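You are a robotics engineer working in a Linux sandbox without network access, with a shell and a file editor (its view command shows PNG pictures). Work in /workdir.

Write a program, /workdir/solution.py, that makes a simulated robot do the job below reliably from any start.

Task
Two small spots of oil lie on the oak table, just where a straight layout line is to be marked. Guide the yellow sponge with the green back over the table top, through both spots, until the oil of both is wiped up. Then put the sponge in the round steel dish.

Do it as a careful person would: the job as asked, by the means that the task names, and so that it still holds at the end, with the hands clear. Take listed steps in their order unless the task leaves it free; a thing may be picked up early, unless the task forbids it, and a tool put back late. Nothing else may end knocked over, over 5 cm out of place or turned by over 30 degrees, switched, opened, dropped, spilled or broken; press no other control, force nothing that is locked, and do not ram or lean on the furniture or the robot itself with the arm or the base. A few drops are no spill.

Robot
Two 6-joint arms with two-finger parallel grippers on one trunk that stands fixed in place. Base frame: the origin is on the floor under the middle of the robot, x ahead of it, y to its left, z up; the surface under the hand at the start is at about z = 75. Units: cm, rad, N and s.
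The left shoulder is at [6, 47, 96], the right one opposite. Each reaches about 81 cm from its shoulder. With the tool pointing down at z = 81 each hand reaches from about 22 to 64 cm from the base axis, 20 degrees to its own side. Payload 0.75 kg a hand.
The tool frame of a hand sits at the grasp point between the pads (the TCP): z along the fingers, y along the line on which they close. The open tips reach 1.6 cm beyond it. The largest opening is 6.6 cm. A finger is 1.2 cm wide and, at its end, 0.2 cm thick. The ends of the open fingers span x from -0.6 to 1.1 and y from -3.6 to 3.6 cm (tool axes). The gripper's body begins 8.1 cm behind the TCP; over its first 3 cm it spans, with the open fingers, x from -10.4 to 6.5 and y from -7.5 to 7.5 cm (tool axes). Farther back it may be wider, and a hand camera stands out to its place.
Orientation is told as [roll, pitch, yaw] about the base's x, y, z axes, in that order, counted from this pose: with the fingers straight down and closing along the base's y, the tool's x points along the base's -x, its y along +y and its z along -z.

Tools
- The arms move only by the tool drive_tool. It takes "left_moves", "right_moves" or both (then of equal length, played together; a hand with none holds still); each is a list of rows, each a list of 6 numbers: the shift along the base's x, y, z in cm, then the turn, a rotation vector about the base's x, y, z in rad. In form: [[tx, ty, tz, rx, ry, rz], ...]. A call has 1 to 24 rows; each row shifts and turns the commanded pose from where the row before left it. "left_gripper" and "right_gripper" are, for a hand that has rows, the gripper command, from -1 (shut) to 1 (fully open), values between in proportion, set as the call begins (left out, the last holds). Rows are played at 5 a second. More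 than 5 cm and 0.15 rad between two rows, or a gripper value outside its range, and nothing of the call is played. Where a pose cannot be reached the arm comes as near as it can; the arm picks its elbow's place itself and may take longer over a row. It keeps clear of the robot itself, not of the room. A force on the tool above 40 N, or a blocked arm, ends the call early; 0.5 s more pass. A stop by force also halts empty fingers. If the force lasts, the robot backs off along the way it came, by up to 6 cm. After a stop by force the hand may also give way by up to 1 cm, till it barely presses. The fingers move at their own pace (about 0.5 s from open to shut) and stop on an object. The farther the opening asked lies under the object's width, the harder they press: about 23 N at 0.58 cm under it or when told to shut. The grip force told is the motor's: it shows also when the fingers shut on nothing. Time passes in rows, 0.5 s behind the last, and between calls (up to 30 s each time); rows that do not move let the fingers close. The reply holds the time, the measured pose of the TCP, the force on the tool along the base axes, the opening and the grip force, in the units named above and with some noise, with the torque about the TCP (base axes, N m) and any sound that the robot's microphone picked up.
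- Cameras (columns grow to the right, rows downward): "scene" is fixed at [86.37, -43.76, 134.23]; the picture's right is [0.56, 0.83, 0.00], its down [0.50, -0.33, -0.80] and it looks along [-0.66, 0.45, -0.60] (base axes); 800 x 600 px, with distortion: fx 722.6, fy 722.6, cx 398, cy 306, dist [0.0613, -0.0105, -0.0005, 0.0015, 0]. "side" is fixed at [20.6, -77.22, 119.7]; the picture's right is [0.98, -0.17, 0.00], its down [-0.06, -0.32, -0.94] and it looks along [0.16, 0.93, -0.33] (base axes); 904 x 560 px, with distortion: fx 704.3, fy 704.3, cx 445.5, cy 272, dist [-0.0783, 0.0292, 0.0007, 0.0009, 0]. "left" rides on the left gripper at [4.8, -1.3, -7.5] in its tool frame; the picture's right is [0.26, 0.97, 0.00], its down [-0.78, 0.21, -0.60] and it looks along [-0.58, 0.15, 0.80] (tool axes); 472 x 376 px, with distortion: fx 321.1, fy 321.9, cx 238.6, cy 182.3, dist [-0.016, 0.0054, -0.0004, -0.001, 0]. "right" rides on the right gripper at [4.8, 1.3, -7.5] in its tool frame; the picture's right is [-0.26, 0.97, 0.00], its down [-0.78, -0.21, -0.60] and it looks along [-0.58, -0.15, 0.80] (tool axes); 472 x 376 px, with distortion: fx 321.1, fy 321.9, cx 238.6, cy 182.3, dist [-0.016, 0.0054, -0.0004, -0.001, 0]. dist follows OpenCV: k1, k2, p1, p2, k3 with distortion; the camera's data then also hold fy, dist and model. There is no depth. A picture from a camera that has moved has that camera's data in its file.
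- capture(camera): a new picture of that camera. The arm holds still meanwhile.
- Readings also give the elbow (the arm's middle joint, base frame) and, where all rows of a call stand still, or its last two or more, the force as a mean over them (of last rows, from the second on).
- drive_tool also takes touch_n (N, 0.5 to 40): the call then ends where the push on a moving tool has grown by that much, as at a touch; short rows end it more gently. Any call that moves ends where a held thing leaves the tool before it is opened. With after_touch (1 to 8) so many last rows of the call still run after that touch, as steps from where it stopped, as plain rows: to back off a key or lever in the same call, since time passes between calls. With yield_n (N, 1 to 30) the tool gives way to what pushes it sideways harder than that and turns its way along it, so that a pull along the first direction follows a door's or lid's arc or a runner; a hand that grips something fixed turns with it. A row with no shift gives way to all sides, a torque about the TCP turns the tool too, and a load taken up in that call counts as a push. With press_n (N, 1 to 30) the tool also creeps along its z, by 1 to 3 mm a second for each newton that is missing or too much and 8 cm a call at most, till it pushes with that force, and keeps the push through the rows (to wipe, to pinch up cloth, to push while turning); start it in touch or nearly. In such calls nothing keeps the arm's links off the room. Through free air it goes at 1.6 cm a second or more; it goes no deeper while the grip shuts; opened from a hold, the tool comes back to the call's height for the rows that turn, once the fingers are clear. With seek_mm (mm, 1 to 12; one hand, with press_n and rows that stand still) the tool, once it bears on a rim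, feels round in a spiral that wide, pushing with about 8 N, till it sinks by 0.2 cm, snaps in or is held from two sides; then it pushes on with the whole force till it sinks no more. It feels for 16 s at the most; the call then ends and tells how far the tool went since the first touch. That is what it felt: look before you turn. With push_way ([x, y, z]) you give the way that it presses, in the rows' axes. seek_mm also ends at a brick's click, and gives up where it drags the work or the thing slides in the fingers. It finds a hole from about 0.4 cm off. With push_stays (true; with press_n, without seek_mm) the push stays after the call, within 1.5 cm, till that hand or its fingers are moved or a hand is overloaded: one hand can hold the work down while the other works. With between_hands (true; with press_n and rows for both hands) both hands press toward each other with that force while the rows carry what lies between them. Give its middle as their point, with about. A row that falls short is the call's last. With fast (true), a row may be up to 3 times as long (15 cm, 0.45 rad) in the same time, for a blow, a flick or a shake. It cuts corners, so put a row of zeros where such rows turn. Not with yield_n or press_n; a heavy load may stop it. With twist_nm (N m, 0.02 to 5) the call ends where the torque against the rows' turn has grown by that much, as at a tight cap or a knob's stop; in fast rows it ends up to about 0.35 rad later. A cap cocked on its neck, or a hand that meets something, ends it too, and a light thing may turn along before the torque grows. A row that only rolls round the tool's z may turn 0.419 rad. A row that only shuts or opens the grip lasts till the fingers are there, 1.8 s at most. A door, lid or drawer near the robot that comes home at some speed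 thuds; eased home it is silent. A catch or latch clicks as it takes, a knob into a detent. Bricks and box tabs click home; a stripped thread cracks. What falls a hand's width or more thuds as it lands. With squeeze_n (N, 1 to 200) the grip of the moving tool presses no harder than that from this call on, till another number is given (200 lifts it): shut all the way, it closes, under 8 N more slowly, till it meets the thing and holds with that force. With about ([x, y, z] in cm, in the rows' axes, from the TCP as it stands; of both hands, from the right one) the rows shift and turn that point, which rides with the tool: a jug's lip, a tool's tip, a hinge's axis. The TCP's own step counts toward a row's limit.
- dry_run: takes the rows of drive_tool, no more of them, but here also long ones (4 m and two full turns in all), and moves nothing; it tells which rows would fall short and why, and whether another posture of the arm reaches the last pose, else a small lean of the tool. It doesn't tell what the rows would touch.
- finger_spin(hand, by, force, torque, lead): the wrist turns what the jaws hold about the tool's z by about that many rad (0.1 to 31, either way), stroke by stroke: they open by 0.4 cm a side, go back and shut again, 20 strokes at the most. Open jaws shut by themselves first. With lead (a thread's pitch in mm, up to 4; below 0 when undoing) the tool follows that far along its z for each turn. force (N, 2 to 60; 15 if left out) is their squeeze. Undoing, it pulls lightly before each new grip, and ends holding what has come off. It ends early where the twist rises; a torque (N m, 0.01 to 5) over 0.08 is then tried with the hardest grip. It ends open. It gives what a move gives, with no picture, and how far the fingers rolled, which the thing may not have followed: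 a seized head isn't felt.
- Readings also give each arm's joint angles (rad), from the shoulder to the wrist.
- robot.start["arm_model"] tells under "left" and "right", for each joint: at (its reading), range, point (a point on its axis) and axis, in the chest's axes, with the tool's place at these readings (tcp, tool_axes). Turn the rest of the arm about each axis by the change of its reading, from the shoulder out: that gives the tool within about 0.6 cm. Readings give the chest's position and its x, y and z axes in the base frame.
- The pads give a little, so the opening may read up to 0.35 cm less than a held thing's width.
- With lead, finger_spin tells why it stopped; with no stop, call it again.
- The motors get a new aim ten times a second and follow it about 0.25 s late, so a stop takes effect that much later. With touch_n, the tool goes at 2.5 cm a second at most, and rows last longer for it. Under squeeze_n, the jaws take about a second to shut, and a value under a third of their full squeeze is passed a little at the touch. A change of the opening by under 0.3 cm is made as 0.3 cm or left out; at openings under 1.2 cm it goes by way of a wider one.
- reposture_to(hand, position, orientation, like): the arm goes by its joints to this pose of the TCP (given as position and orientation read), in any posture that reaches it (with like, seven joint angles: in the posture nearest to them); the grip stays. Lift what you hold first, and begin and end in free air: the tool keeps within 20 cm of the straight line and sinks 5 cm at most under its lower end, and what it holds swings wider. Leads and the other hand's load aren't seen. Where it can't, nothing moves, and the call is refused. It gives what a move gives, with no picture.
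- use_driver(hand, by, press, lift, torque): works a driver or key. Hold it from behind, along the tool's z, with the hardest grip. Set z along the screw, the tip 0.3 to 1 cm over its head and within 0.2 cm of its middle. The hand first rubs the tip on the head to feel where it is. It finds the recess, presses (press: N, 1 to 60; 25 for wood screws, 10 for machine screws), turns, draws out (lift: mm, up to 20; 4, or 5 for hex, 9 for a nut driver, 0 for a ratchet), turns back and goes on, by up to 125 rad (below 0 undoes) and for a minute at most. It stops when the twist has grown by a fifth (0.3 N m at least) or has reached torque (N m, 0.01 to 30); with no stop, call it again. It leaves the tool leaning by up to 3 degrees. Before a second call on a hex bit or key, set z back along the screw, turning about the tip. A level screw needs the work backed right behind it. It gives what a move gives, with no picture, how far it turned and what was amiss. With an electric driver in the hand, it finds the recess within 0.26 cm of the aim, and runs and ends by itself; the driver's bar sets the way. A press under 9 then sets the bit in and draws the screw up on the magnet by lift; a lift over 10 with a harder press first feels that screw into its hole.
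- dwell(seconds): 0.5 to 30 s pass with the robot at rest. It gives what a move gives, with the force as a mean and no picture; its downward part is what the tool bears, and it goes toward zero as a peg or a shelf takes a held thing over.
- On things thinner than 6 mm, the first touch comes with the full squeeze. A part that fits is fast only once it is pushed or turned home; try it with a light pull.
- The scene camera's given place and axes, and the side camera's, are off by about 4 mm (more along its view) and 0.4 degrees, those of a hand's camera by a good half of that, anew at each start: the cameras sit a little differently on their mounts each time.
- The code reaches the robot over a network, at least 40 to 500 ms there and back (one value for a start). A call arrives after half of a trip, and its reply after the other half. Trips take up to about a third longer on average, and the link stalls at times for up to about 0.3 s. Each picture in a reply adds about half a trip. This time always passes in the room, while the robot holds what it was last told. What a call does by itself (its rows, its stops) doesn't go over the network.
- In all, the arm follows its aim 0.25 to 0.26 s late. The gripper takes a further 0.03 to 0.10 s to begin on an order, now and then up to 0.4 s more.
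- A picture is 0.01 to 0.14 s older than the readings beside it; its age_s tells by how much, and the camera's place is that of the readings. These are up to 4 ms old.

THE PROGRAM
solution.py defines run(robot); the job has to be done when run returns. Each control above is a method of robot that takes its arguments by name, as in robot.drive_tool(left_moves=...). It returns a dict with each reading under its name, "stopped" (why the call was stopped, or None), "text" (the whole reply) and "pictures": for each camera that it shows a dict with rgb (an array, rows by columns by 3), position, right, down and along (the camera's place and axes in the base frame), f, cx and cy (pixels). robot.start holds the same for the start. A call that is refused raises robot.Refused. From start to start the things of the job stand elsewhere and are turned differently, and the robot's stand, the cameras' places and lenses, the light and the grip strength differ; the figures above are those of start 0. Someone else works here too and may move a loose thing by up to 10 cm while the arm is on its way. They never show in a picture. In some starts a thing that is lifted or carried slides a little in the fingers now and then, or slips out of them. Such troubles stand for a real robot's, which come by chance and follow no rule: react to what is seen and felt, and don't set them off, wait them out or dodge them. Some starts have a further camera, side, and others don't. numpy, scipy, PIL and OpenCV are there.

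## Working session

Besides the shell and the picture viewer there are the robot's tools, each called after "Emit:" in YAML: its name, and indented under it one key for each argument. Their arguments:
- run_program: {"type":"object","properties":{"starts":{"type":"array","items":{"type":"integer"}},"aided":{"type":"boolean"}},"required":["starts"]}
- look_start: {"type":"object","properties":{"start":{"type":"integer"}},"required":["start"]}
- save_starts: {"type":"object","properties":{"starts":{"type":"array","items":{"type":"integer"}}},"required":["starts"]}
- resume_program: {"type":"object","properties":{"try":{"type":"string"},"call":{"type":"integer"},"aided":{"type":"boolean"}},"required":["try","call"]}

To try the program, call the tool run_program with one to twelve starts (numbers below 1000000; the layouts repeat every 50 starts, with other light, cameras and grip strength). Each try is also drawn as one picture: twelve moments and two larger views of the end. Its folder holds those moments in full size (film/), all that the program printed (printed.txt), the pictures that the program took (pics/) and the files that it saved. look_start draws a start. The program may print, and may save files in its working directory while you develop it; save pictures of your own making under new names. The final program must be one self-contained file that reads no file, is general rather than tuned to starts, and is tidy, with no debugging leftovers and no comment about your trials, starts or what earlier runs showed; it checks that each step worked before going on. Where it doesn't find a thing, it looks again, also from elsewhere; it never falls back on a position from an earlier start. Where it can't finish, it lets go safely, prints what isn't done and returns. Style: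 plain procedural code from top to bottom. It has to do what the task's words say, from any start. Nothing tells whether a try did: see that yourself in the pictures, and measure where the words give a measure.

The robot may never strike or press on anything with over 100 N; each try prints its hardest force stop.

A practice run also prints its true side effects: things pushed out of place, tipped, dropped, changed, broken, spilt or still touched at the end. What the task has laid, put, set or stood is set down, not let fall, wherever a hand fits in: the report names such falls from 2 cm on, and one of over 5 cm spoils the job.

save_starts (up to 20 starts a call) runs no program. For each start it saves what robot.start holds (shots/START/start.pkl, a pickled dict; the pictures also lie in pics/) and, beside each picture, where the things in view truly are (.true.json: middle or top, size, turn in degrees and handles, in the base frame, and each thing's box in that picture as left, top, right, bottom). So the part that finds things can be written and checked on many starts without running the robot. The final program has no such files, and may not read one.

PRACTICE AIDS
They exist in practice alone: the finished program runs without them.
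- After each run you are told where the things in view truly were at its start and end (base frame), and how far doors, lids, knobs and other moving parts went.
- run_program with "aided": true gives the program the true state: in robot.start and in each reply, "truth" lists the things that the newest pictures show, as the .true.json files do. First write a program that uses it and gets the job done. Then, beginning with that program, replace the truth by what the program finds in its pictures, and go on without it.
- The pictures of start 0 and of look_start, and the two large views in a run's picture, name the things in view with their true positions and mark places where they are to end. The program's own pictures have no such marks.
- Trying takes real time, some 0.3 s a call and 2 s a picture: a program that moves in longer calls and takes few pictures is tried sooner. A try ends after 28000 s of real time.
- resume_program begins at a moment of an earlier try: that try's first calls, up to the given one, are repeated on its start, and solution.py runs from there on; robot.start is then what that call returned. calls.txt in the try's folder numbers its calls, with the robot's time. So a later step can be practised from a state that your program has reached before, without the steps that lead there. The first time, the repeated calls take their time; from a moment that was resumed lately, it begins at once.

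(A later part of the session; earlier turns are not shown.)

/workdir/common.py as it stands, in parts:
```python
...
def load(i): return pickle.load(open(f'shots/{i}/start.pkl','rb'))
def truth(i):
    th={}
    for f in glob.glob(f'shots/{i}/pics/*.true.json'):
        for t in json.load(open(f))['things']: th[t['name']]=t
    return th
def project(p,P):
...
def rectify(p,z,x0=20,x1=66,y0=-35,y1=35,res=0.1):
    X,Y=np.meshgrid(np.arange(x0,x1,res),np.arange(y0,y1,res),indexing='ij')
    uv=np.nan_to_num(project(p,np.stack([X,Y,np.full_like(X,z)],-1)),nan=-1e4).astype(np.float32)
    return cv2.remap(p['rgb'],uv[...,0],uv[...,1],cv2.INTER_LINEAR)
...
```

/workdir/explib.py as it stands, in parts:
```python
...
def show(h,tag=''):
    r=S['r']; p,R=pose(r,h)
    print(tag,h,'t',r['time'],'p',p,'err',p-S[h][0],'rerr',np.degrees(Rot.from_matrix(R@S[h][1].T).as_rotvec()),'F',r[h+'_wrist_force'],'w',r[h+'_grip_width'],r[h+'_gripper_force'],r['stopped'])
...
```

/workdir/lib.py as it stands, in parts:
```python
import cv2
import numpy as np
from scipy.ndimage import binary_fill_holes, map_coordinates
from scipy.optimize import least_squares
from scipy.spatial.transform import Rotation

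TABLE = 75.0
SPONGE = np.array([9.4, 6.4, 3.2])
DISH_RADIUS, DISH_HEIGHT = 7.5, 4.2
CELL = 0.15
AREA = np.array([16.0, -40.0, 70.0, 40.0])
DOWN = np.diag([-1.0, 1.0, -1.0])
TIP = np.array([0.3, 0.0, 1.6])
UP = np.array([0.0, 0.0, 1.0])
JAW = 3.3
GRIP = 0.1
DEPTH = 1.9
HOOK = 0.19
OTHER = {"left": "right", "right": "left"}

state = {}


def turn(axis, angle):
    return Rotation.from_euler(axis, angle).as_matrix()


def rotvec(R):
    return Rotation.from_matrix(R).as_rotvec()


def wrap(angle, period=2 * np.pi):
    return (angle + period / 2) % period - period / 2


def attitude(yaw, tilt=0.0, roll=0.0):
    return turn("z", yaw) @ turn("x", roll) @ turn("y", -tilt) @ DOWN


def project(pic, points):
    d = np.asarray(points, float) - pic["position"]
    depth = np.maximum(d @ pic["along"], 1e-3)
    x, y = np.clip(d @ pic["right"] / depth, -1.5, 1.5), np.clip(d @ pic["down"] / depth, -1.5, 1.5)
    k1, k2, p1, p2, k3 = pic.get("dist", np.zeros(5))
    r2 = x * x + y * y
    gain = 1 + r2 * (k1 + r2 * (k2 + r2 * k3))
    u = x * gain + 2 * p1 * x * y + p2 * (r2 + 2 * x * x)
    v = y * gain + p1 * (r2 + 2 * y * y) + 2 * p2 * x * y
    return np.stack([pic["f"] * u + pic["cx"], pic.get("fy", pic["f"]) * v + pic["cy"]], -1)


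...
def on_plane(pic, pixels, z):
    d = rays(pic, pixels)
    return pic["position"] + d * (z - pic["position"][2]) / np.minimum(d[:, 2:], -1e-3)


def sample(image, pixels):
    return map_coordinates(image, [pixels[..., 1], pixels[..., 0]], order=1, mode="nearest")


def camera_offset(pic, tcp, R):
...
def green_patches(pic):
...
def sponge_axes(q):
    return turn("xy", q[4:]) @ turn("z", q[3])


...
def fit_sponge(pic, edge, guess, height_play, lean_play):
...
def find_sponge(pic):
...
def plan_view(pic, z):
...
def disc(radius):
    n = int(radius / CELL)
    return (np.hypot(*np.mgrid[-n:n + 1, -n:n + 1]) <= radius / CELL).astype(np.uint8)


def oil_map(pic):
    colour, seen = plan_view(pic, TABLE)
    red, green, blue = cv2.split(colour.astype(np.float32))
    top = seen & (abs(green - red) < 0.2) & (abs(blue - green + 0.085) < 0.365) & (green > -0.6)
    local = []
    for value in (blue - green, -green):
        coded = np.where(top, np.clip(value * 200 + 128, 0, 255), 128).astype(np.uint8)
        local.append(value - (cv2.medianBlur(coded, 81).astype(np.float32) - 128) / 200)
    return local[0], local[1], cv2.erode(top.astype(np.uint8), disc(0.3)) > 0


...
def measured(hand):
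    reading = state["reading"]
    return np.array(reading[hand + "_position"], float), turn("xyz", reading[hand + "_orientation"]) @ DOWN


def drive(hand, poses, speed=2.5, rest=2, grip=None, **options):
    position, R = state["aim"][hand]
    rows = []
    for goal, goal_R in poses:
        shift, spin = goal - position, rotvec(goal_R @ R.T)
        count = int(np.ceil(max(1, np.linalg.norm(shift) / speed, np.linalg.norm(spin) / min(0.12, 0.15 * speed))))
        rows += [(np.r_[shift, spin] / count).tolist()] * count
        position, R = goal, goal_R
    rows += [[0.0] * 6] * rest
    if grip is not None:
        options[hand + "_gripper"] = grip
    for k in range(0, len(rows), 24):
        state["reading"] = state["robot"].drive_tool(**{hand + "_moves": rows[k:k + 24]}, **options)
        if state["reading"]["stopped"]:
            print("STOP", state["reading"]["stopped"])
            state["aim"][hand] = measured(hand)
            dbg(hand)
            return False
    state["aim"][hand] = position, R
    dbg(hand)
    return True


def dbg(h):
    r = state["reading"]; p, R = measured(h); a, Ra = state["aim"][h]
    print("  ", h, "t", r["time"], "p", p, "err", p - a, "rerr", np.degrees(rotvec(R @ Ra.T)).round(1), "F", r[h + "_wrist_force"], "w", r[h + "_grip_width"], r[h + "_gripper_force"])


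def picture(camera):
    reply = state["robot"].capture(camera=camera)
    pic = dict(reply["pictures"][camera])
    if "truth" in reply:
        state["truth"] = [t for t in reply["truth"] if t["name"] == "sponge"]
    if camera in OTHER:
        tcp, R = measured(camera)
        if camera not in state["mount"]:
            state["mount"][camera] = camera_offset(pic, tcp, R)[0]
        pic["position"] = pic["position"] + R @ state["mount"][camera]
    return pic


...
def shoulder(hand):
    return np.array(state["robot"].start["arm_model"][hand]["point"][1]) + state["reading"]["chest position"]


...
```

View /workdir/view/a.png

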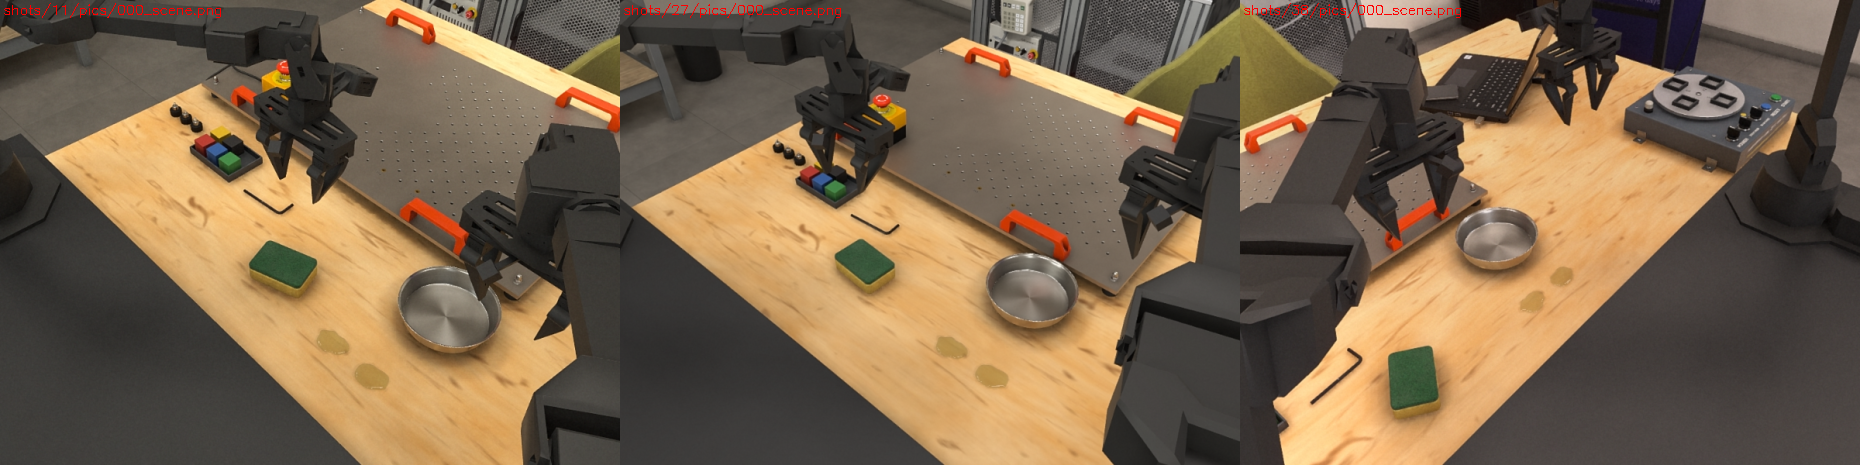

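```bash
cd /workdir && cat > tmp1.py <<'E'
from common import *
import lib
ims=[]
for i in (0,2,5,7,11,12,17,27,38,16,18,32):
    s=load(i); p=s['pictures']['scene']
    blue,dark,top=lib.oil_map(p)
    im=rectify(p,75,16,70,-40,40,lib.CELL)[:top.shape[0],:top.shape[1]].copy()
    t=cv2.morphologyEx(top.astype(np.uint8),cv2.MORPH_CLOSE,lib.disc(0.6))
    d=cv2.distanceTransform(np.pad(t,1),cv2.DIST_L2,5)[1:-1,1:-1]*lib.CELL
    im[~top]=im[~top]//2+np.array([0,0,100],np.uint8)
    im[d>6.5]=im[d>6.5]//2+np.array([0,120,0],np.uint8)
    cv2.putText(im,str(i),(5,20),0,0.7,(255,255,255)); ims.append(im)
cv2.imwrite('view/a.png',np.vstack([np.hstack(ims[k:k+3]) for k in range(0,12,3)])[:,:,::-1])
E
python3 tmp1.py
```

```text
(no output)
```

View /workdir/view/a.png

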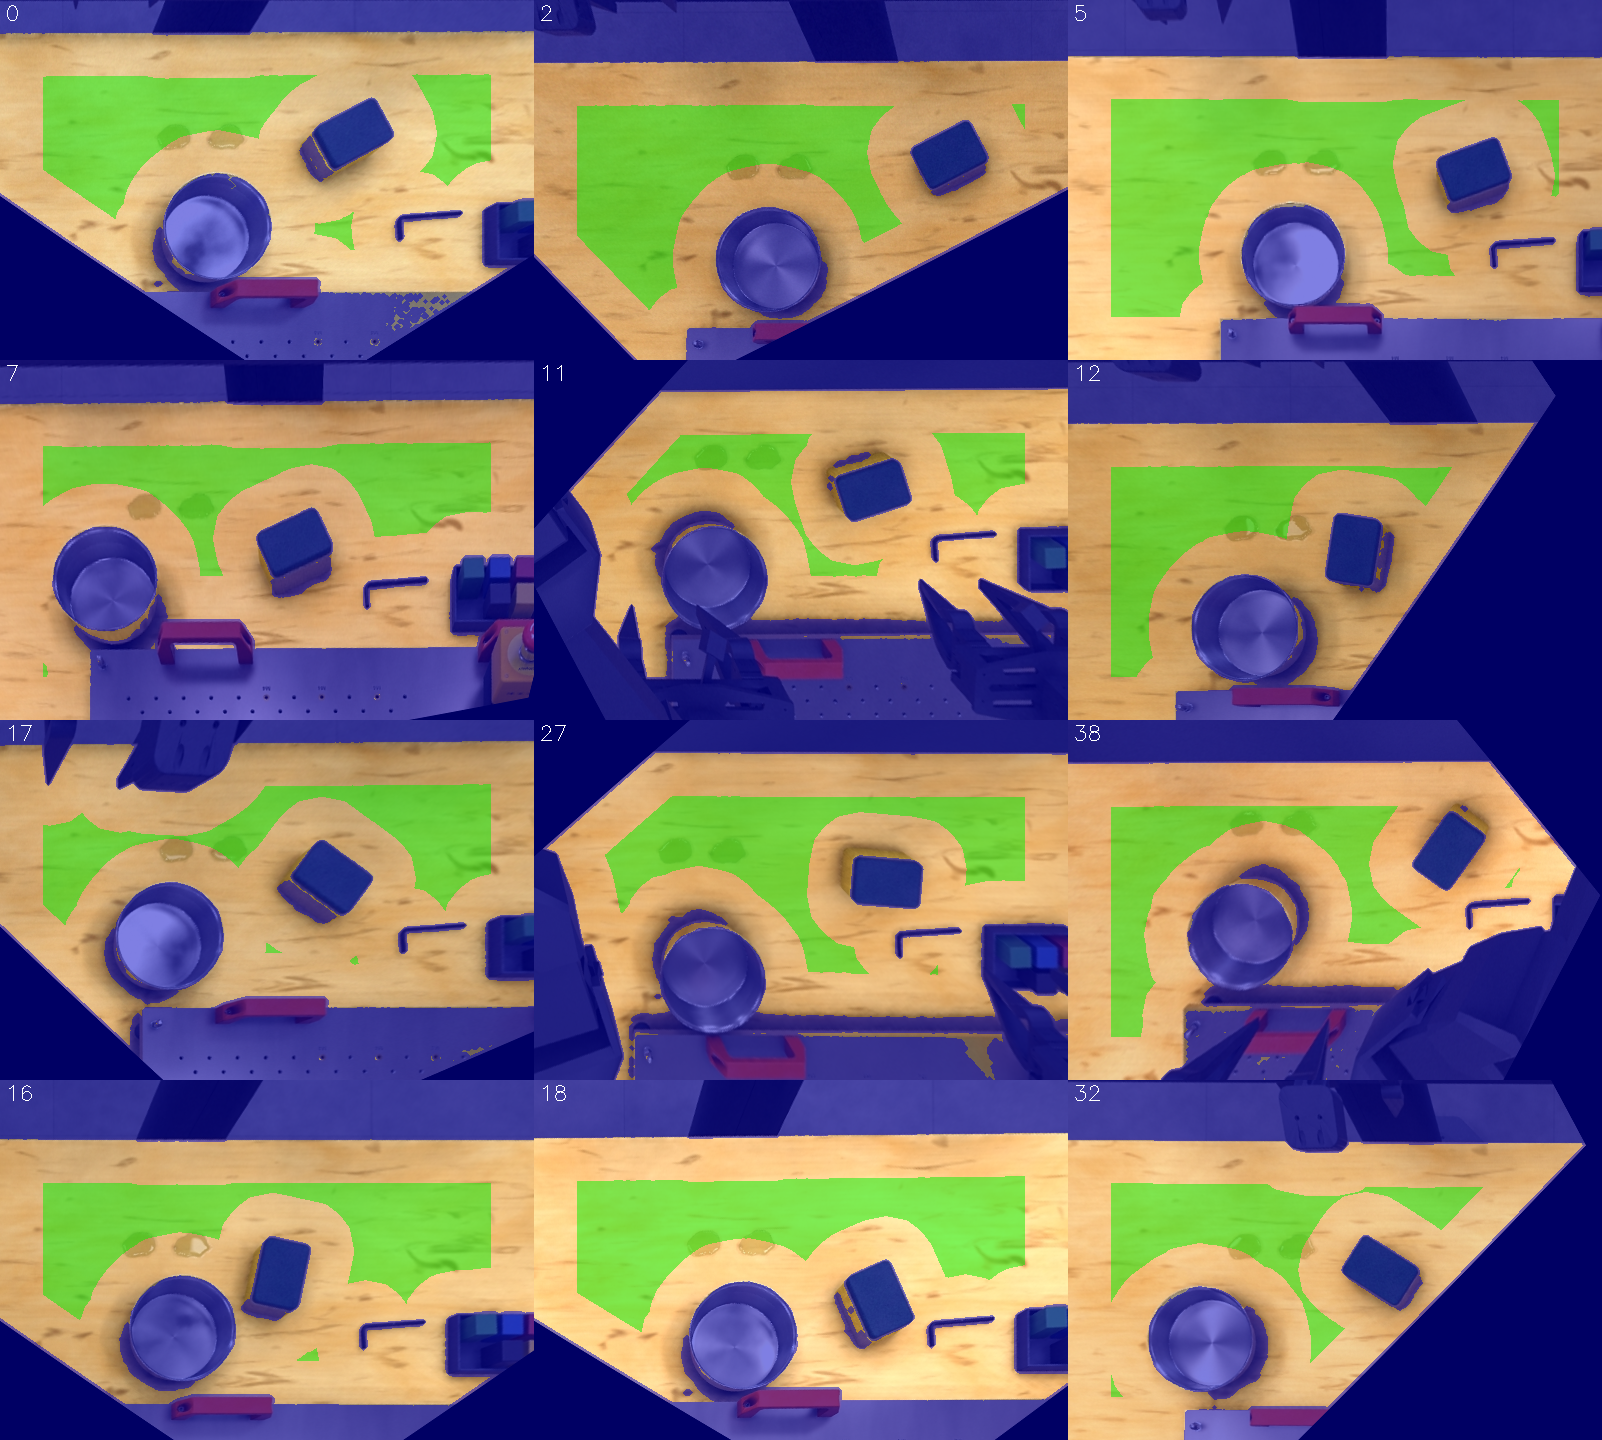

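```bash
cd /workdir && cat > tmp1.py <<'E'
from common import *
ims=[]
for i in (0,7,38,11):
    s=load(i)
    for cam in (['scene','side'] if i==0 else ['scene']):
        p=s['pictures'][cam]; im=np.clip((p['rgb']/255.)**0.6*255,0,255).astype(np.uint8).copy()
        for (x,z,c) in ((16,87,(255,0,0)),(18,83,(0,255,0))):
            P=np.array([[x,y,z] for y in np.arange(-50,50,2.)])
            for u in project(p,P):
                if np.all(np.isfinite(u)): cv2.circle(im,tuple(int(a) for a in u),1,c,-1)
        ims.append(cv2.resize(im,(800,600)))
cv2.imwrite('view/a.png',np.vstack([np.hstack(ims[:2]),np.hstack(ims[2:4])])[:,:,::-1])
E
python3 tmp1.py
```

```text
(no output)
```

View /workdir/view/a.png

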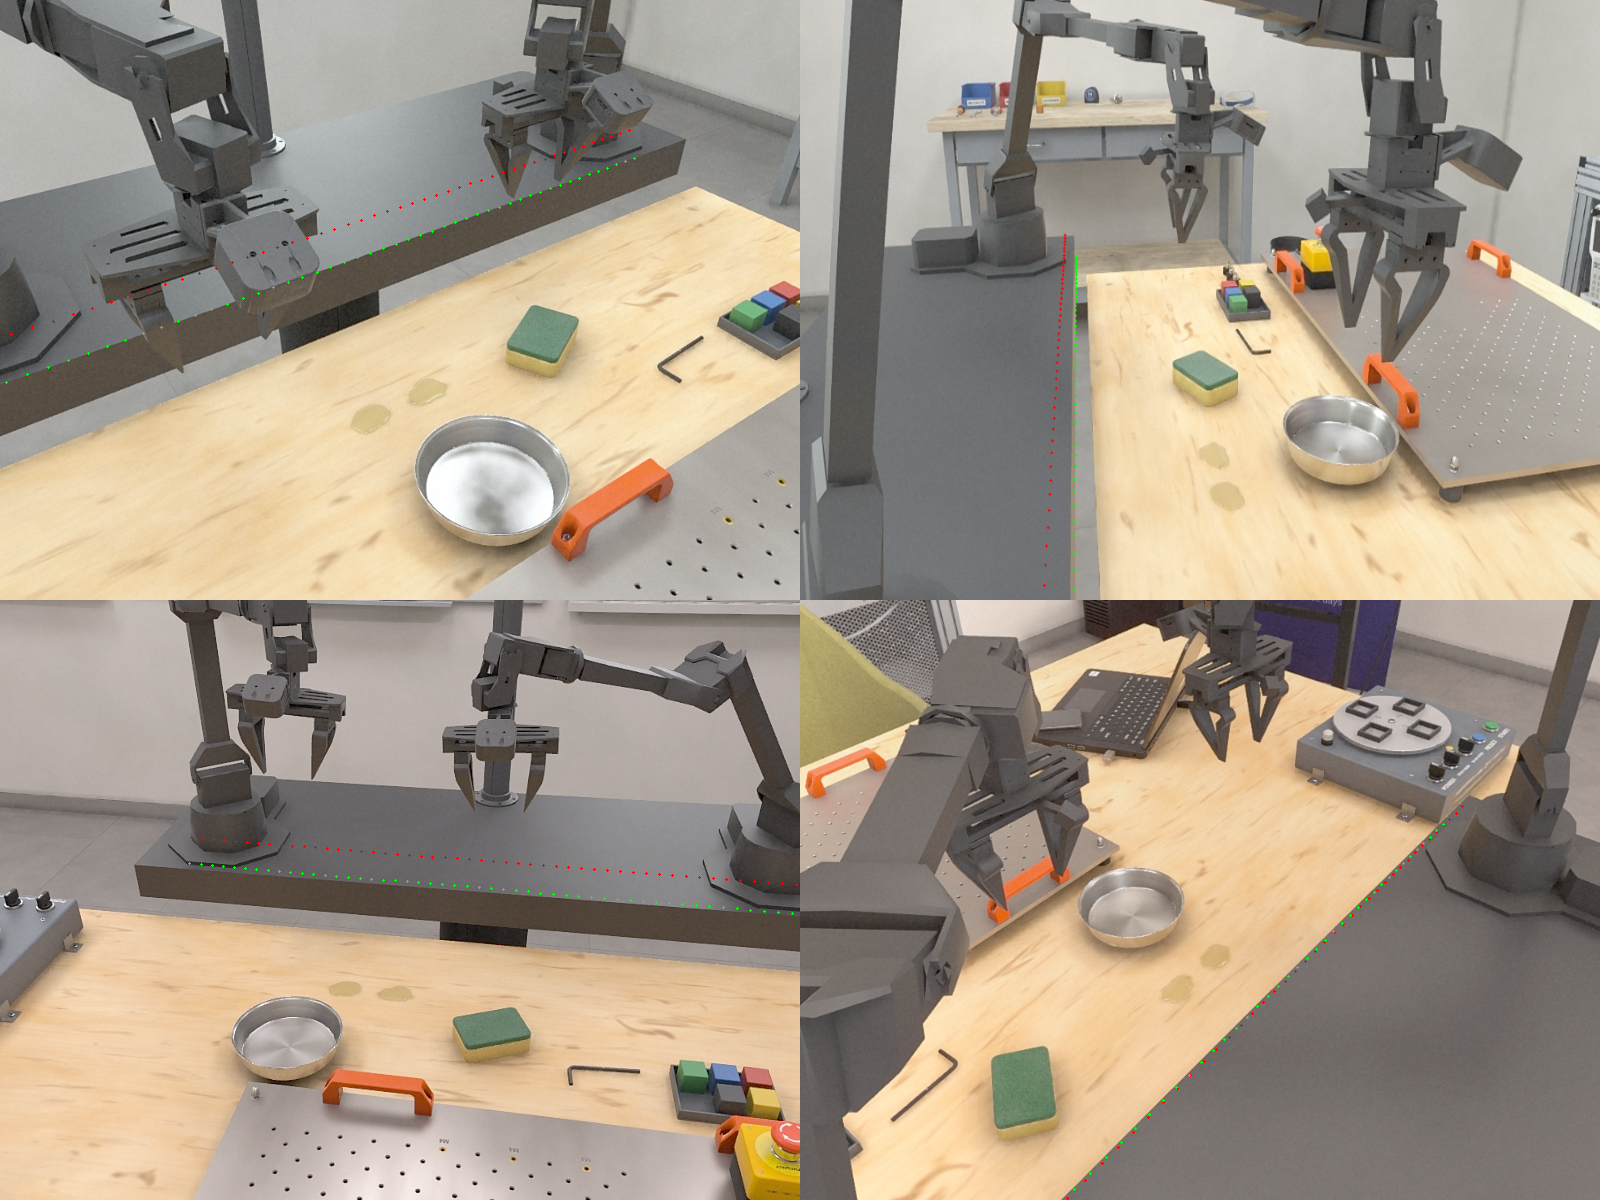

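```bash
cd /workdir && cp lib.py lib_old.py && python3 - <<'E'
src=open('lib_old.py').read()
vision=src[src.index('def turn('):src.index('def oil_map(')]
head='''import cv2
import numpy as np
from scipy.ndimage import binary_fill_holes, map_coordinates
from scipy.optimize import least_squares
from scipy.spatial.transform import Rotation

TABLE = 75.0
SPONGE = np.array([9.4, 6.4, 3.2])
SPONGE_RADIUS = 5.4
DISH_RADIUS, DISH_HEIGHT = 7.5, 4.2
CELL = 0.15
AREA = np.array([16.0, -42.0, 70.0, 42.0])
DOWN = np.diag([-1.0, 1.0, -1.0])
TIP = np.array([0.3, 0.0, 1.6])
UP = np.array([0.0, 0.0, 1.0])
JAW = 3.3
WRIST = 20.0
REACH = 57.0
NEAREST_X = 29.0
GRIP = 0.1
DEPTH = 1.9
HOOK = 0.19
WORK_TILT = 0.4
SIDE = {"left": 1, "right": -1}

state = {}


'''
open('p1.py','w').write(head+vision)
E
cat > p2.py <<'E'
def table_top(pic):
    colour, seen = plan_view(pic, TABLE)
    red, green, blue = cv2.split(colour)
    top = seen & (abs(green - red) < 0.2) & (abs(blue - green + 0.085) < 0.365) & (green > -0.6)
    return colour, top


def local_contrast(value, top):
    coded = np.where(top, np.clip(value * 200 + 128, 0, 255), 128).astype(np.uint8)
    return value - (cv2.medianBlur(coded, 81).astype(np.float32) - 128) / 200


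def oil_map(pic):
    colour, top = table_top(pic)
    blue, dark = local_contrast(colour[..., 2] - colour[..., 1], top), local_contrast(-colour[..., 1], top)
    top = cv2.erode(top.astype(np.uint8), disc(0.3)) > 0
    oily = top & (dark < 0.35) & ((abs(blue) > 0.075) | (dark > 0.09) & (blue < 0))
    clean = top & (abs(blue) < 0.06) & (dark < 0.08)
    return oily.astype(np.uint8), clean


def find_oil(pic):
    oily, clean = oil_map(pic)
    oily = binary_fill_holes(cv2.morphologyEx(oily, cv2.MORPH_CLOSE, disc(0.3))).astype(np.uint8)
    count, labels = cv2.connectedComponents(cv2.morphologyEx(oily, cv2.MORPH_OPEN, disc(0.9)))
    spots = []
    for k in range(1, count):
        blob = (labels == k).astype(np.uint8)
        ring = cv2.dilate(blob, disc(1.1)) > cv2.dilate(blob, disc(0.5))
        if 6 < blob.sum() * CELL ** 2 < 70 and clean[ring].mean() > 0.8:
            spots.append(np.argwhere(blob) * CELL + AREA[:2])
    spots = sorted(spots, key=len, reverse=True)[:2]
    if len(spots) == 2 or spots and np.ptp(spots[0], axis=0).max() > 10:
        return np.vstack(spots)
    return None


def steel_map(pic):
    colour, seen = plan_view(pic, TABLE + DISH_HEIGHT)
    red, green, blue = cv2.split(colour)
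    grey = np.clip((blue - red - 0.12) / 0.2, 0, 1)
    return grey * (seen & (green - red < 0.55) & (green > -1.25)), (1 - grey) * (seen & (green > -0.9))


def fit_rim(steel, wood, centre):
    ways, radii = heading(np.linspace(0, 2 * np.pi, 120, endpoint=False)), DISH_RADIUS + np.arange(-1.3, 1.3, 0.1)
    cells = ((centre - AREA[:2] + radii[:, None] * ways[:, None]) / CELL)[..., ::-1]
    profile = sample(steel, cells)
    good = (profile[:, :3].mean(1) > 0.7) & (sample(wood, cells[:, -4:]).mean(1) > 0.8)
    if good.sum() < 10:
        return centre, 0
    rim = centre + ways[good] * (radii[0] - 0.05 + 0.1 * profile[good].sum(1, keepdims=True))
    fit = least_squares(lambda c: np.linalg.norm(rim - c, axis=1) - DISH_RADIUS, centre, loss="cauchy", f_scale=0.15)
    return fit.x, np.sum(abs(fit.fun) < 0.3)


def find_dish(pic):
    steel, wood = steel_map(pic)
    r = np.hypot(*np.mgrid[-60:61, -60:61]) * CELL
    inner, ring = abs(r - DISH_RADIUS + 1.5) < 1.0, abs(r - DISH_RADIUS - 0.8) < 0.6
    score = cv2.filter2D(steel, -1, inner / inner.sum(), borderType=cv2.BORDER_CONSTANT)
    score += cv2.filter2D(wood, -1, ring / ring.sum() - inner / inner.sum(), borderType=cv2.BORDER_CONSTANT)
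    centre, support = fit_rim(steel, wood, np.array(np.unravel_index(np.argmax(score), score.shape)) * CELL + AREA[:2])
    return centre if support >= 45 else None


def cells_of(xy):
    return np.round((xy - AREA[:2]) / CELL).astype(np.int32)[:, ::-1].copy()


def free_places(pic, q):
    free = table_top(pic)[1].astype(np.uint8)
    corners = q[:3] + np.array([[1, 1, 0], [1, -1, 0], [-1, -1, 0], [-1, 1, 0]]) * (SPONGE / 2 + 1.2) @ sponge_axes(q).T
    hidden = np.vstack([corners, on_plane(pic, project(pic, corners), TABLE)])[:, :2]
    cv2.fillConvexPoly(free, cv2.convexHull(cells_of(hidden)), 1)
    free = np.pad(cv2.morphologyEx(free, cv2.MORPH_CLOSE, disc(0.3)), 1)
    room = cv2.distanceTransform(free, cv2.DIST_L2, 5)[1:-1:7, 1:-1:7] * CELL
    places = np.argwhere(room > 2) * 7 * CELL + AREA[:2]
    return places, room[room > 2]


def measured(hand):
    reading = state["reading"]
    return np.array(reading[hand + "_position"], float), turn("xyz", reading[hand + "_orientation"]) @ DOWN


def holding(hand):
    return state["reading"][hand + "_gripper_force"] > 2 and state["reading"][hand + "_grip_width"] < 5


def play(hand, poses, speed, grip):
    position, R = state["aim"][hand]
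    rows = []
    for goal, goal_R in poses:
        shift, spin = goal - position, rotvec(goal_R @ R.T)
        count = int(np.ceil(max(1, np.linalg.norm(shift) / speed, np.linalg.norm(spin) / min(0.12, 0.15 * speed))))
        rows += [(np.r_[shift, spin] / count).tolist()] * count
        position, R = goal, goal_R
    rows += [[0.0] * 6] * (2 if poses else 4)
    fingers = {} if grip is None else {hand + "_gripper": grip}
    for k in range(0, len(rows), 24):
        state["reading"] = state["robot"].drive_tool(**{hand + "_moves": rows[k:k + 24]}, **fingers)
        if state["reading"]["stopped"]:
            state["aim"][hand] = measured(hand)
            return state["reading"]["stopped"]
    state["aim"][hand] = position, R
    return None


def drive(hand, poses, speed=2.5, grip=None):
    for _ in range(4):
        stopped = play(hand, poses, speed, grip)
        if not stopped or "left the tool" not in stopped or not holding(hand):
            break
    return not stopped


def picture(camera):
    pic = dict(state["robot"].capture(camera=camera)["pictures"][camera])
    if camera in SIDE:
        pic["position"] = pic["position"] + measured(camera)[1] @ state["mount"][camera]
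    return pic


def bearing(hand, xy):
    d = xy - state["shoulder"][hand][:2]
    return np.arctan2(d[..., 1], d[..., 0])


def stretch(hand, xy, yaw, tilt):
    return np.linalg.norm(xy - WRIST * np.sin(tilt) * heading(yaw) - state["shoulder"][hand][:2], axis=-1)


def rest_pose(hand):
    return state["shoulder"][hand] + [24, -3 * SIDE[hand], 6], attitude(-0.3 * SIDE[hand])


def withdraw(hand):
    position, R = state["aim"][hand]
    if position[2] < TABLE + 12:
        drive(hand, [], grip=1)
        position = measured(hand)[0] + np.r_[0.7 * heading(bearing(hand, position[:2])), 2.0]
        drive(hand, [(position, R), (position + 5 * UP, R)], speed=0.6)
        drive(hand, [(np.r_[position[:2] - 3 * heading(bearing(hand, position[:2])), TABLE + 18], R)])
    if np.linalg.norm(position - rest_pose(hand)[0]) > 1:
        drive(hand, [rest_pose(hand)], speed=4)


def search(finder):
    for camera in state["fixed"]:
        found = finder(picture(camera))
        if found is not None:
            return found
    for hand, x, y in (("left", 30, 18), ("right", 30, -18), ("left", 36, 8), ("right", 38, -14), ("left", 24, 30)):
        if not holding(hand):
            xy = np.array([x, y], float)
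            drive(hand, [(np.r_[xy, TABLE + 24], attitude(0.5 * bearing(hand, xy), -0.25))], speed=4)
            found = finder(picture(hand))
            withdraw(hand)
            if found is not None:
                return found
    return None


def plan_grasp(q):
    plans = []
    for hand, tilt in (("right", WORK_TILT), ("left", 0.0), ("left", 0.35), ("left", 0.5), ("right", 0.55)):
        yaw = bearing(hand, q[:2]) + wrap(q[3] - bearing(hand, q[:2]), np.pi)
        cramped = max(0, NEAREST_X - 1 - q[0]) * (tilt > 0)
        plans.append((max(stretch(hand, q[:2], yaw, tilt), REACH) + cramped, hand, yaw, tilt))
    return min(plans, key=lambda plan: plan[0])[1:]


def sight_sponge(hand, guess):
    pic = picture(hand)
    patches = green_patches(pic)
    if not patches:
        return guess, np.inf
    return fit_sponge(pic, max(patches, key=lambda patch: len(patch[1]))[1], guess, 2.0, 0.07)


def fingertips(hand, q):
    tcp, R = measured(hand)
    return (tcp + (TIP + [[0, -JAW, 0], [0, JAW, 0]]) @ R.T - q[:3]) @ sponge_axes(q)


def hook_poses(hand, q, side, tilt, targets):
    aim, aim_R = state["aim"][hand]
    R, axes, tip = measured(hand)[1], sponge_axes(q), TIP + [0, side * JAW, 0]
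    now = fingertips(hand, q)[max(side, 0)]
    poses = []
    for gap, height, roll in targets:
        goal_R = axes @ attitude(0, tilt, -side * roll)
        shift = axes @ ([0.9 * np.tan(tilt), side * (SPONGE[1] / 2 + gap), height] - now)
        poses.append((aim + shift + (R - goal_R) @ tip, goal_R @ R.T @ aim_R))
    return poses


def grasp(hand, seen, yaw, tilt):
    side = 1 if wrap(yaw - bearing(hand, seen[:2])) > 0 else -1
    R = attitude(yaw, tilt, -side * HOOK)
    q = np.r_[seen[:2], TABLE + SPONGE[2], yaw, 0, 0]
    above = q[:3] + 5 * UP - R @ TIP
    high = above + np.r_[-3 * heading(bearing(hand, q[:2])), 7]
    if not (drive(hand, [(high, R)], speed=4, grip=1) and drive(hand, [(above, R)], speed=1.5)):
        return False
    steps = ((3.5, 0.8, [(1.1, 1.5, HOOK)]),
             (1.0, 0.4, [(0.5, -0.5, HOOK)]),
             (1.0, 0.2, [(-0.3, -0.7, HOOK), (-0.55, -0.9, 0.03), (-0.65, -DEPTH, 0)]))
    for leeway, speed, targets in steps:
        before = q
        q, misfit = sight_sponge(hand, before)
        if misfit > 1.5 or np.linalg.norm(q[:2] - before[:2]) > leeway or abs(q[3] - before[3]) > leeway / 7:
            return False
        if not drive(hand, hook_poses(hand, q, side, tilt, targets), speed):
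            return False
    shift = q[:2] - seen[:2]
    q, misfit = sight_sponge(hand, q)
    tips = fingertips(hand, q)
    if misfit > 1.8 or tips[:, 2].max() > -1.1 or abs(tips[:, :2].mean(0)).max() > 1.5:
        return False
    drive(hand, [], grip=GRIP)
    tcp = measured(hand)[0]
    raised = q[2] - TABLE - SPONGE[2]
    state["held"] = {
        "shift": shift,
        "ahead": (q[:2] - tcp[:2]) @ heading(q[3]),
        "floor": tcp[2] - (raised if raised > 1.3 else 0),
        "spare": SPONGE[2] + tips[:, 2].min(),
        "R": turn("z", -q[3]) @ turn("xy", np.clip(q[4:], -0.08, 0.08)) @ attitude(q[3], tilt),
        "yaw": q[3],
        "tilt": tilt}
    return holding(hand)


def held_pose(xy, yaw, height):
    held = state["held"]
    return np.r_[xy + held["shift"] - held["ahead"] * heading(yaw), held["floor"] + height], turn("z", yaw) @ held["R"]


def gap_to_path(point, start, end):
    way = end - start
    return np.linalg.norm(start + way * np.clip((point - start) @ way / (way @ way + 1e-9), 0, 1) - point)


def carry(hand, xy, yaw):
    position, R = state["aim"][hand]
    near_dish = gap_to_path(state["dish"], position[:2] - state["held"]["shift"], xy) < DISH_RADIUS + SPONGE_RADIUS + 0.8
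    height = DISH_HEIGHT + 3.3 if near_dish else 4.5
    lifted = np.r_[position[:2], state["held"]["floor"] + height]
    if lifted[2] > position[2] + 0.3 and not (drive(hand, [(lifted, R)], speed=1.2) and holding(hand)):
        return False
    return drive(hand, [held_pose(xy, yaw, height)], speed=1.8) and holding(hand)


def set_down(hand, xy, yaw):
    goal, R = held_pose(xy, yaw, 0.0)
    for height in (1.5, 0.0):
        error = measured(hand)[0] - state["aim"][hand][0]
        if not (drive(hand, [(goal + np.r_[-0.6 * error[:2], height - 0.4], R)], speed=0.7) and holding(hand)):
            return False
    gap = measured(hand)[0][2] - goal[2]
    if gap > 0.4:
        drive(hand, [(state["aim"][hand][0] - min(gap, 1.0) * UP, R)], speed=0.4)
    return holding(hand)


def place_costs(places, room, oil_gap):
    to_oil = np.linalg.norm(places[:, None] - state["oil"][::10], axis=2).min(1)
    to_dish = np.linalg.norm(places - state["dish"], axis=1)
    lacks = np.array([7 - room, NEAREST_X - places[:, 0], oil_gap - to_oil, DISH_RADIUS + 7.5 - to_dish])
    return [3, 5, 1, 3] @ np.maximum(lacks, 0)


def hand_over(places, room):
    held = state["held"]
    facing = bearing("right", places)
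    yaws = held["yaw"] + wrap(facing - held["yaw"], np.pi)
    far = np.maximum(stretch("right", places, facing, WORK_TILT), stretch("left", places, yaws, held["tilt"]))
    costs = place_costs(places, room, 8.5) + 2 * np.maximum(far - REACH + 1, 0) + 0.2 * far
    best = np.argmin(costs)
    return carry("left", places[best], yaws[best]) and set_down("left", places[best], yaws[best])


def waiting_place(places, room, camera):
    shoulder = state["shoulder"]["right"]
    lean = WRIST * np.sin(WORK_TILT) * heading(bearing("right", places))
    tcp = np.c_[places, np.full(len(places), TABLE + 6)]
    wrist = np.c_[places - lean, tcp[:, 2] + WRIST * np.cos(WORK_TILT)]
    span = np.linalg.norm(wrist - shoulder, axis=1, keepdims=True)
    elbow = (wrist + shoulder) / 2 + UP * np.sqrt(np.maximum(30 ** 2 - span ** 2 / 4, 0))
    arm = np.concatenate([np.linspace(tcp, wrist, 4), np.linspace(wrist, elbow, 4)]) - camera
    oil = state["oil"]
    targets = [np.r_[xy, TABLE] for xy in (oil[oil[:, 1].argmin()], oil[oil[:, 1].argmax()], state["dish"])]
    clearance = np.min([np.linalg.norm(np.cross(arm, t - camera), axis=2) / np.linalg.norm(t - camera) for t in targets], (0, 1))
    costs = place_costs(places - [2, 0], room, 12) + 5 * np.maximum(span[:, 0] - REACH, 0) + 2 * np.maximum(15 - clearance, 0)
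    return places[np.argmin(costs + 0.1 * np.linalg.norm(places - oil.mean(0), axis=1))]


def stroke_ends(target):
    oil = state["oil"]
    centre = oil.mean(0)
    along, across = np.linalg.svd(oil - centre, full_matrices=False)[2]
    across = across * np.sign((state["dish"] - centre) @ across)
    span = (oil - centre) @ along
    ends = centre + np.outer([span.min() - SPONGE_RADIUS, span.max() + SPONGE_RADIUS], along)
    limit = gap_to_path(state["dish"], *ends) - DISH_RADIUS - SPONGE_RADIUS - 1.2
    return ends + across * np.clip(min((target.mean(0) - centre) @ across, limit), -2.8, 2.8)


def rub(target, press, waiting):
    here = measured("right")[0][:2]
    near, far = sorted(stroke_ends(target), key=lambda end: np.linalg.norm(end - here))
    path = [near, far, near] + [far] * int(np.linalg.norm(far - waiting) < np.linalg.norm(near - waiting))
    if not carry("right", near, bearing("right", near)):
        return False
    for xy in path:
        if not (drive("right", [held_pose(xy, bearing("right", xy), -press)], speed=0.9) and holding("right")):
            return False
    return True


def oil_region():
    region = np.zeros(np.ceil((AREA[2:] - AREA[:2]) / CELL).astype(int), np.uint8)
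    return cv2.fillConvexPoly(region, cv2.convexHull(cells_of(state["oil"])), 1)


def oil_left(pic):
    oily, _ = oil_map(pic)
    left = cv2.morphologyEx(oily, cv2.MORPH_OPEN, disc(0.45)) & cv2.dilate(oil_region(), disc(1.5))
    return np.argwhere(left) * CELL + AREA[:2]


def film_change(pic, earlier):
    (now, top), (before, _) = table_top(pic), table_top(earlier)
    change = cv2.GaussianBlur((now - before).mean(2), (0, 0), 0.5 / CELL)
    region = oil_region() > 0
    if top[region].mean() < 0.9:
        return np.inf
    return abs(local_contrast(change, top))[region & top].max()


def wipe(waiting):
    target, press, earlier = state["oil"], 0.5, None
    for _ in range(5):
        press = min(press, state["held"]["spare"])
        if not (rub(target, press, waiting) and carry("right", waiting, bearing("right", waiting))):
            return False
        pic = picture("scene")
        left = oil_left(pic)
        if len(left):
            target, press = left, press + 0.3
        elif earlier is not None and film_change(pic, earlier) < 0.02:
            return True
        dish, earlier = find_dish(pic), pic
        state["dish"] = state["dish"] if dish is None else dish
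    return False


def dish_in_place():
    for camera in state["fixed"]:
        centre, support = fit_rim(*steel_map(picture(camera)), state["dish"])
        if support >= 18 and np.linalg.norm(centre - state["dish"]) < (0.6 if camera == "scene" else 1.5):
            return True
    return False


def put_in_dish(waiting):
    for attempt in range(3):
        dish = search(find_dish)
        if dish is None:
            return False
        unmoved = attempt > 0 and np.linalg.norm(dish - state["dish"]) < 0.6
        state["dish"], yaw = dish, bearing("right", dish)
        if not carry("right", dish, yaw):
            return False
        if dish_in_place() or unmoved:
            return set_down("right", dish, yaw)
        if not carry("right", waiting, bearing("right", waiting)):
            return False
    return False


def begin(robot):
    start = robot.start
    state.update(robot=robot, reading=start, fixed=[name for name in ("scene", "side") if name in start["pictures"]])
    state["aim"] = {hand: measured(hand) for hand in SIDE}
    state["mount"] = {hand: camera_offset(start["pictures"][hand], *measured(hand))[0] for hand in SIDE}
    state["shoulder"] = {hand: np.array(start["arm_model"][hand]["point"][1]) + start["chest position"] for hand in SIDE}


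def run(robot):
    begin(robot)
    for hand in SIDE:
        withdraw(hand)
    state["oil"] = find_oil(robot.start["pictures"]["scene"])
    if state["oil"] is None:
        state["oil"] = search(find_oil)
    if state["oil"] is None:
        print("Not done: the oil spots were not found.")
        return
    wiped = placed = False
    for _ in range(10):
        sponge, state["dish"] = search(find_sponge), search(find_dish)
        if sponge is None or state["dish"] is None:
            break
        q, misfit = sponge
        if placed and np.linalg.norm(q[:2] - state["dish"]) < 2.0:
            print("Done." if wiped else "The sponge is in the dish, but the oil is not all wiped up.")
            return
        pic = picture("scene")
        places, room = free_places(pic, q)
        hand, yaw, tilt = plan_grasp(q)
        placed = False
        if grasp(hand, q, yaw, tilt):
            if hand == "left":
                hand_over(places, room)
            else:
                waiting = waiting_place(places, room, pic["position"])
                wiped = wiped or wipe(waiting)
                placed = holding(hand) and put_in_dish(waiting)
        withdraw(hand)
    print("Not done: the sponge is not in the dish" + ("." if wiped else " and the oil is not all wiped up."))
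E
python3 - <<'E'
s=open('/workdir/p1.py').read()
s=s.replace('''def attitude(''','''def heading(angle):
    return np.stack([np.cos(angle), np.sin(angle)], -1)


def attitude(''')
open('/workdir/main.py','w').write(s+open('/workdir/p2.py').read())
E
rm p1.py p2.py
cat > dev.py <<'E'


np.set_printoptions(precision=2, suppress=True, linewidth=200)


def _log(name, show):
    inner = globals()[name]

    def outer(*a, **k):
        r = inner(*a, **k)
        show(r, *a, **k)
        return r
    globals()[name] = outer


def _play(r, h, poses, speed, grip):
    rd = state["reading"]; p, R = measured(h); a, Ra = state["aim"][h]
    print("  ", h[0], "t", rd["time"], "p", p, "err", p - a, "F", rd[h + "_wrist_force"], "w", rd[h + "_grip_width"], rd[h + "_gripper_force"], "STOP " + r if r else "")


def _carry(r, h, xy, yaw):
    print("carry", h, xy, round(yaw, 2), r, "height %.1f" % (measured(h)[0][2] - state["held"]["floor"]))
    picture(h)


_log("play", _play)
_log("carry", _carry)
_log("sight_sponge", lambda r, h, g: print("   sight", r[0][:3], np.degrees(r[0][3:]).round(1), "misfit %.2f" % r[1], "tips", *fingertips(h, r[0])))
_log("find_sponge", lambda r, p: print("find_sponge", r and (r[0][:4], round(float(r[1]), 2))))
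_log("find_dish", lambda r, p: print("find_dish", r))
_log("find_oil", lambda r, p: print("find_oil", None if r is None else (r.min(0), r.max(0))))
_log("fit_rim", lambda r, *a: print("   rim", r[0], r[1]))
_log("plan_grasp", lambda r, q: print("plan", r[0], "yaw %.2f tilt %.2f stretch %.1f" % (r[1], r[2], stretch(r[0], q[:2], r[1], r[2]))))
_log("grasp", lambda r, *a: print("GRASP", r, {k: np.round(v, 2).tolist() for k, v in state.get("held", {}).items() if k != "R"} if r else ""))
_log("oil_left", lambda r, p: print("oil_left", len(r)))
_log("film_change", lambda r, *a: print("film_change %.4f" % r))
for _n in ("hand_over", "wipe", "put_in_dish", "dish_in_place", "waiting_place", "set_down"):
    _log(_n, lambda r, *a, _n=_n: print(_n.upper(), r))
_run = run


def run(robot):
    _run(robot)
    import sys
    sys.stdout.flush()
E
cat > tmp1.py <<'E'
from common import *
import main as m, types, time
for i in range(40):
    s=load(i); th=truth(i); p=s['pictures']['scene']
    t0=time.time()
    m.begin(types.SimpleNamespace(start=s))
    oil=m.find_oil(p); dish=m.find_dish(p); q,mf=m.find_sponge(p)
    m.state.update(oil=oil,dish=dish)
    places,room=m.free_places(p,q); hand,yaw,tilt=m.plan_grasp(q)
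    m.state['held']=dict(yaw=yaw,tilt=tilt); got=[]
    m.carry=lambda h,xy,y: got.extend([xy.round(1),round(float(y),2),round(float(m.stretch('left',xy,y,tilt)),1),round(float(m.stretch('right',xy,m.bearing('right',xy),.4)),1)])
    if hand=='left': m.hand_over(places,room)
    w=m.waiting_place(places,room,p['position'])
    print(i,oil.mean(0).round(1),'dish',(dish-th['steel parts dish']['centre'][:2]).round(1),hand,round(yaw,2),tilt,*got,'wait',w.round(0),m.stroke_ends(oil).round(1).tolist(),round(time.time()-t0,1))
E
python3 tmp1.py
```

```text
0 [ 36.5 -10.1] dish [0.4 0. ] left -1.08 0.0 [29.6  4.2] -2.0 48.9 48.6 wait [35. 10.] [[36.3, 1.8], [36.7, -21.8]] 0.2
1 [36.  -9.8] dish [0.2 0.2] left -1.32 0.0 [29.6  4.2] -2.0 48.9 48.6 wait [ 42. -29.] [[36.0, 1.9], [36.1, -21.8]] 0.2
2 [41.  -4.7] dish [0.  0.3] left -1.09 0.0 [32.8  6.3] -2.04 48.7 51.9 wait [ 52. -21.] [[40.9, 6.9], [41.1, -16.3]] 0.2
3 [ 35.1 -10.8] dish [-0.6 -0.5] left -1.13 0.0 [29.6  4.2] -2.0 48.9 48.6 wait [ 32. -30.] [[35.4, -22.5], [34.8, 1.2]] 0.2
4 [ 31.  -15.4] dish [ 0.2 -0.5] right -0.31 0.4 wait [36.  4.] [[30.8, -3.6], [31.2, -27.3]] 0.2
5 [40.4 -5.8] dish [-0.5 -0.6] left -1.22 0.0 [31.8  4.2] -2.04 50.0 49.5 wait [32. 12.] [[40.3, 6.0], [40.5, -17.7]] 0.2
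6 [ 41.5 -14.9] dish [0.5 0.3] left -1.0 0.35 [33.8  3.1] -2.08 49.0 49.6 wait [34.  3.] [[41.8, -26.5], [41.2, -2.9]] 0.2
7 [ 37.9 -14.4] dish [1.9 0.7] left -1.14 0.35 [29.6  2.1] -2.02 47.0 46.7 wait [32.  4.] [[37.7, -2.7], [38.2, -26.3]] 0.2
8 [30.8 -5.6] dish [-0.  -0.3] left -0.94 0.0 [29.6  9.4] -1.97 44.4 53.4 wait [ 32. -26.] [[31.2, -17.2], [30.4, 6.4]] 0.2
9 [36.7 -9.7] dish [0.7 0.5] left -0.48 0.0 [29.6  4.2] -2.0 48.9 48.6 wait [ 40. -29.] [[36.9, -21.4], [36.6, 2.2]] 0.2
10 [36.1 -4.8] dish [0.1 0.2] left -1.2 0.0 [29.6  8.4] -1.97 45.3 52.4 wait [ 34. -25.] [[36.3, -16.5], [35.9, 6.9]] 0.2
11 [30.5 -9.5] dish [-0.5  0.6] left -1.26 0.0 [29.6  5.2] -2.0 48.0 49.6 wait [ 36. -27.] [[30.2, 2.2], [30.7, -21.4]] 0.2
12 [ 41.1 -10.2] dish [0.2 0.1] left -0.15 0.35 [32.8  6.3] 1.1 52.5 51.9 wait [ 49. -28.] [[41.4, -21.9], [40.9, 1.6]] 0.2
13 [35.9 -5.1] dish [ 0.  -0.1] left -0.33 0.0 [29.6  7.4] 1.16 46.2 51.5 wait [ 33. -25.] [[36.1, -17.0], [35.7, 6.7]] 0.2
14 [35.2 -4.8] dish [-0.6  0.2] left -2.18 0.0 [29.6  8.4] -1.97 45.3 52.5 wait [ 35. -25.] [[35.4, -16.7], [35.0, 7.0]] 0.2
15 [ 36.2 -14.8] dish [0.2 0.2] left -0.31 0.0 [29.6  4.2] 1.14 48.9 48.6 wait [ 33. -35.] [[36.0, -3.0], [36.4, -26.7]] 0.2
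16 [ 40.6 -15.5] dish [-0.3 -0.2] left -0.21 0.35 [31.8  6.3] 1.12 52.1 51.4 wait [ 32. -34.] [[40.9, -27.1], [40.3, -3.6]] 0.2
17 [35.3 -9.8] dish [-0.5  0.3] right 0.94 0.4 wait [33. 12.] [[35.6, -21.6], [35.1, 2.2]] 0.2
18 [ 40.4 -10.6] dish [-0.4 -0.4] left 0.42 0.35 [31.8  6.3] 1.12 52.1 51.4 wait [ 32. -28.] [[40.7, -22.4], [40.1, 1.3]] 0.2
19 [ 41.7 -10.2] dish [ 0.8 -0.2] left -0.19 0.0 [32.8  4.2] 1.09 50.5 50.0 wait [ 33. -28.] [[41.9, -22.1], [41.6, 1.6]] 0.2
20 [35.6 -5.1] dish [-0.2  0.2] left -0.8 0.0 [29.6  8.4] -1.97 45.3 52.4 wait [ 36. -25.] [[35.9, -16.8], [35.3, 6.9]] 0.2
21 [ 35.6 -10.5] dish [-0.3 -0.1] right 1.38 0.4 wait [32.  9.] [[35.8, -22.0], [35.3, 1.5]] 0.2
22 [36.5 -4.7] dish [0.5 0.4] left 0.41 0.0 [29.6  7.4] 1.16 46.2 51.5 wait [ 33. -25.] [[36.6, -16.5], [36.3, 7.2]] 0.2
23 [ 36.4 -10.9] dish [ 0.4 -0.4] left -0.51 0.0 [29.6  4.2] -2.0 48.9 48.6 wait [ 43. -29.] [[36.8, -22.4], [36.1, 1.0]] 0.2
24 [ 34.9 -10.2] dish [-0.7 -0.3] left -1.53 0.0 [29.6  4.2] -2.0 48.9 48.6 wait [ 32. -30.] [[34.8, 1.5], [35.0, -22.4]] 0.2
25 [ 35.7 -10.5] dish [-0.1 -0.1] left -1.43 0.0 [29.6  4.2] -2.0 48.9 48.6 wait [ 42. -29.] [[35.7, -22.2], [35.2, 1.3]] 0.2
26 [36.7 -4.9] dish [0.8 0.2] left -0.04 0.0 [29.6  7.4] 1.16 46.2 51.5 wait [ 32. -24.] [[37.0, -16.6], [36.4, 7.0]] 0.2
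27 [ 35.6 -14.8] dish [-0.6  0. ] left -1.65 0.0 [29.6  4.2] -2.0 48.9 48.6 wait [ 44. -27.] [[35.5, -3.0], [35.7, -26.7]] 0.2
28 [ 35.6 -14.9] dish [-0.1  0.1] left 0.37 0.0 [29.6  4.2] 1.14 48.9 48.6 wait [ 40. -35.] [[35.6, -3.0], [35.7, -26.8]] 0.2
29 [35.8 -9.6] dish [0.1 0.6] right 0.04 0.4 wait [33. 10.] [[36.0, -21.3], [35.6, 2.4]] 0.2
30 [ 30.5 -15.7] dish [-0.3 -0.5] right 1.28 0.4 wait [32.  5.] [[30.9, -27.6], [30.2, -3.8]] 0.2
31 [ 41.2 -10.4] dish [ 0.4 -0.2] left -1.93 0.0 [32.8  4.2] -2.05 50.5 50.0 wait [ 36. -29.] [[41.6, -22.1], [40.9, 1.5]] 0.2
32 [41.  -9.7] dish [-0.   0.4] left -2.13 0.0 [32.8  4.2] -2.05 50.5 50.0 wait [ 32. -27.] [[41.1, -21.5], [40.8, 1.9]] 0.2
33 [35.6 -9.7] dish [-0.3  0.7] left -2.32 0.0 [29.6  4.2] -2.0 48.9 48.6 wait [ 38. -29.] [[35.9, -21.2], [35.3, 2.1]] 0.2
34 [ 35.8 -10. ] dish [-0.1 -0.1] left -2.34 0.0 [29.6  4.2] -2.0 48.9 48.6 wait [35. 10.] [[35.7, 1.8], [35.8, -21.9]] 0.2
35 [36.2 -5.1] dish [ 0.3 -0.1] left -0.98 0.0 [29.6  7.4] -1.98 46.2 51.5 wait [ 32. -26.] [[35.9, 6.6], [36.4, -16.6]] 0.2
36 [35.7 -9.9] dish [-0.2  0.2] right 0.33 0.4 wait [35. 10.] [[35.9, -21.6], [35.5, 2.1]] 0.2
37 [35.7 -9.8] dish [-0.1  0.3] right 0.36 0.4 wait [ 32. -29.] [[35.9, -21.6], [35.6, 2.1]] 0.2
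38 [31.4 -9.3] dish [0.4 0.8] left -0.62 0.0 [29.6  5.2] -2.0 48.0 49.6 wait [ 40. -28.] [[30.6, 2.4], [31.1, -21.2]] 0.2
39 [ 40.5 -10.4] dish [-0.5 -0.3] right 0.47 0.4 wait [33.  8.] [[40.6, -22.2], [40.4, 1.5]] 0.2
```

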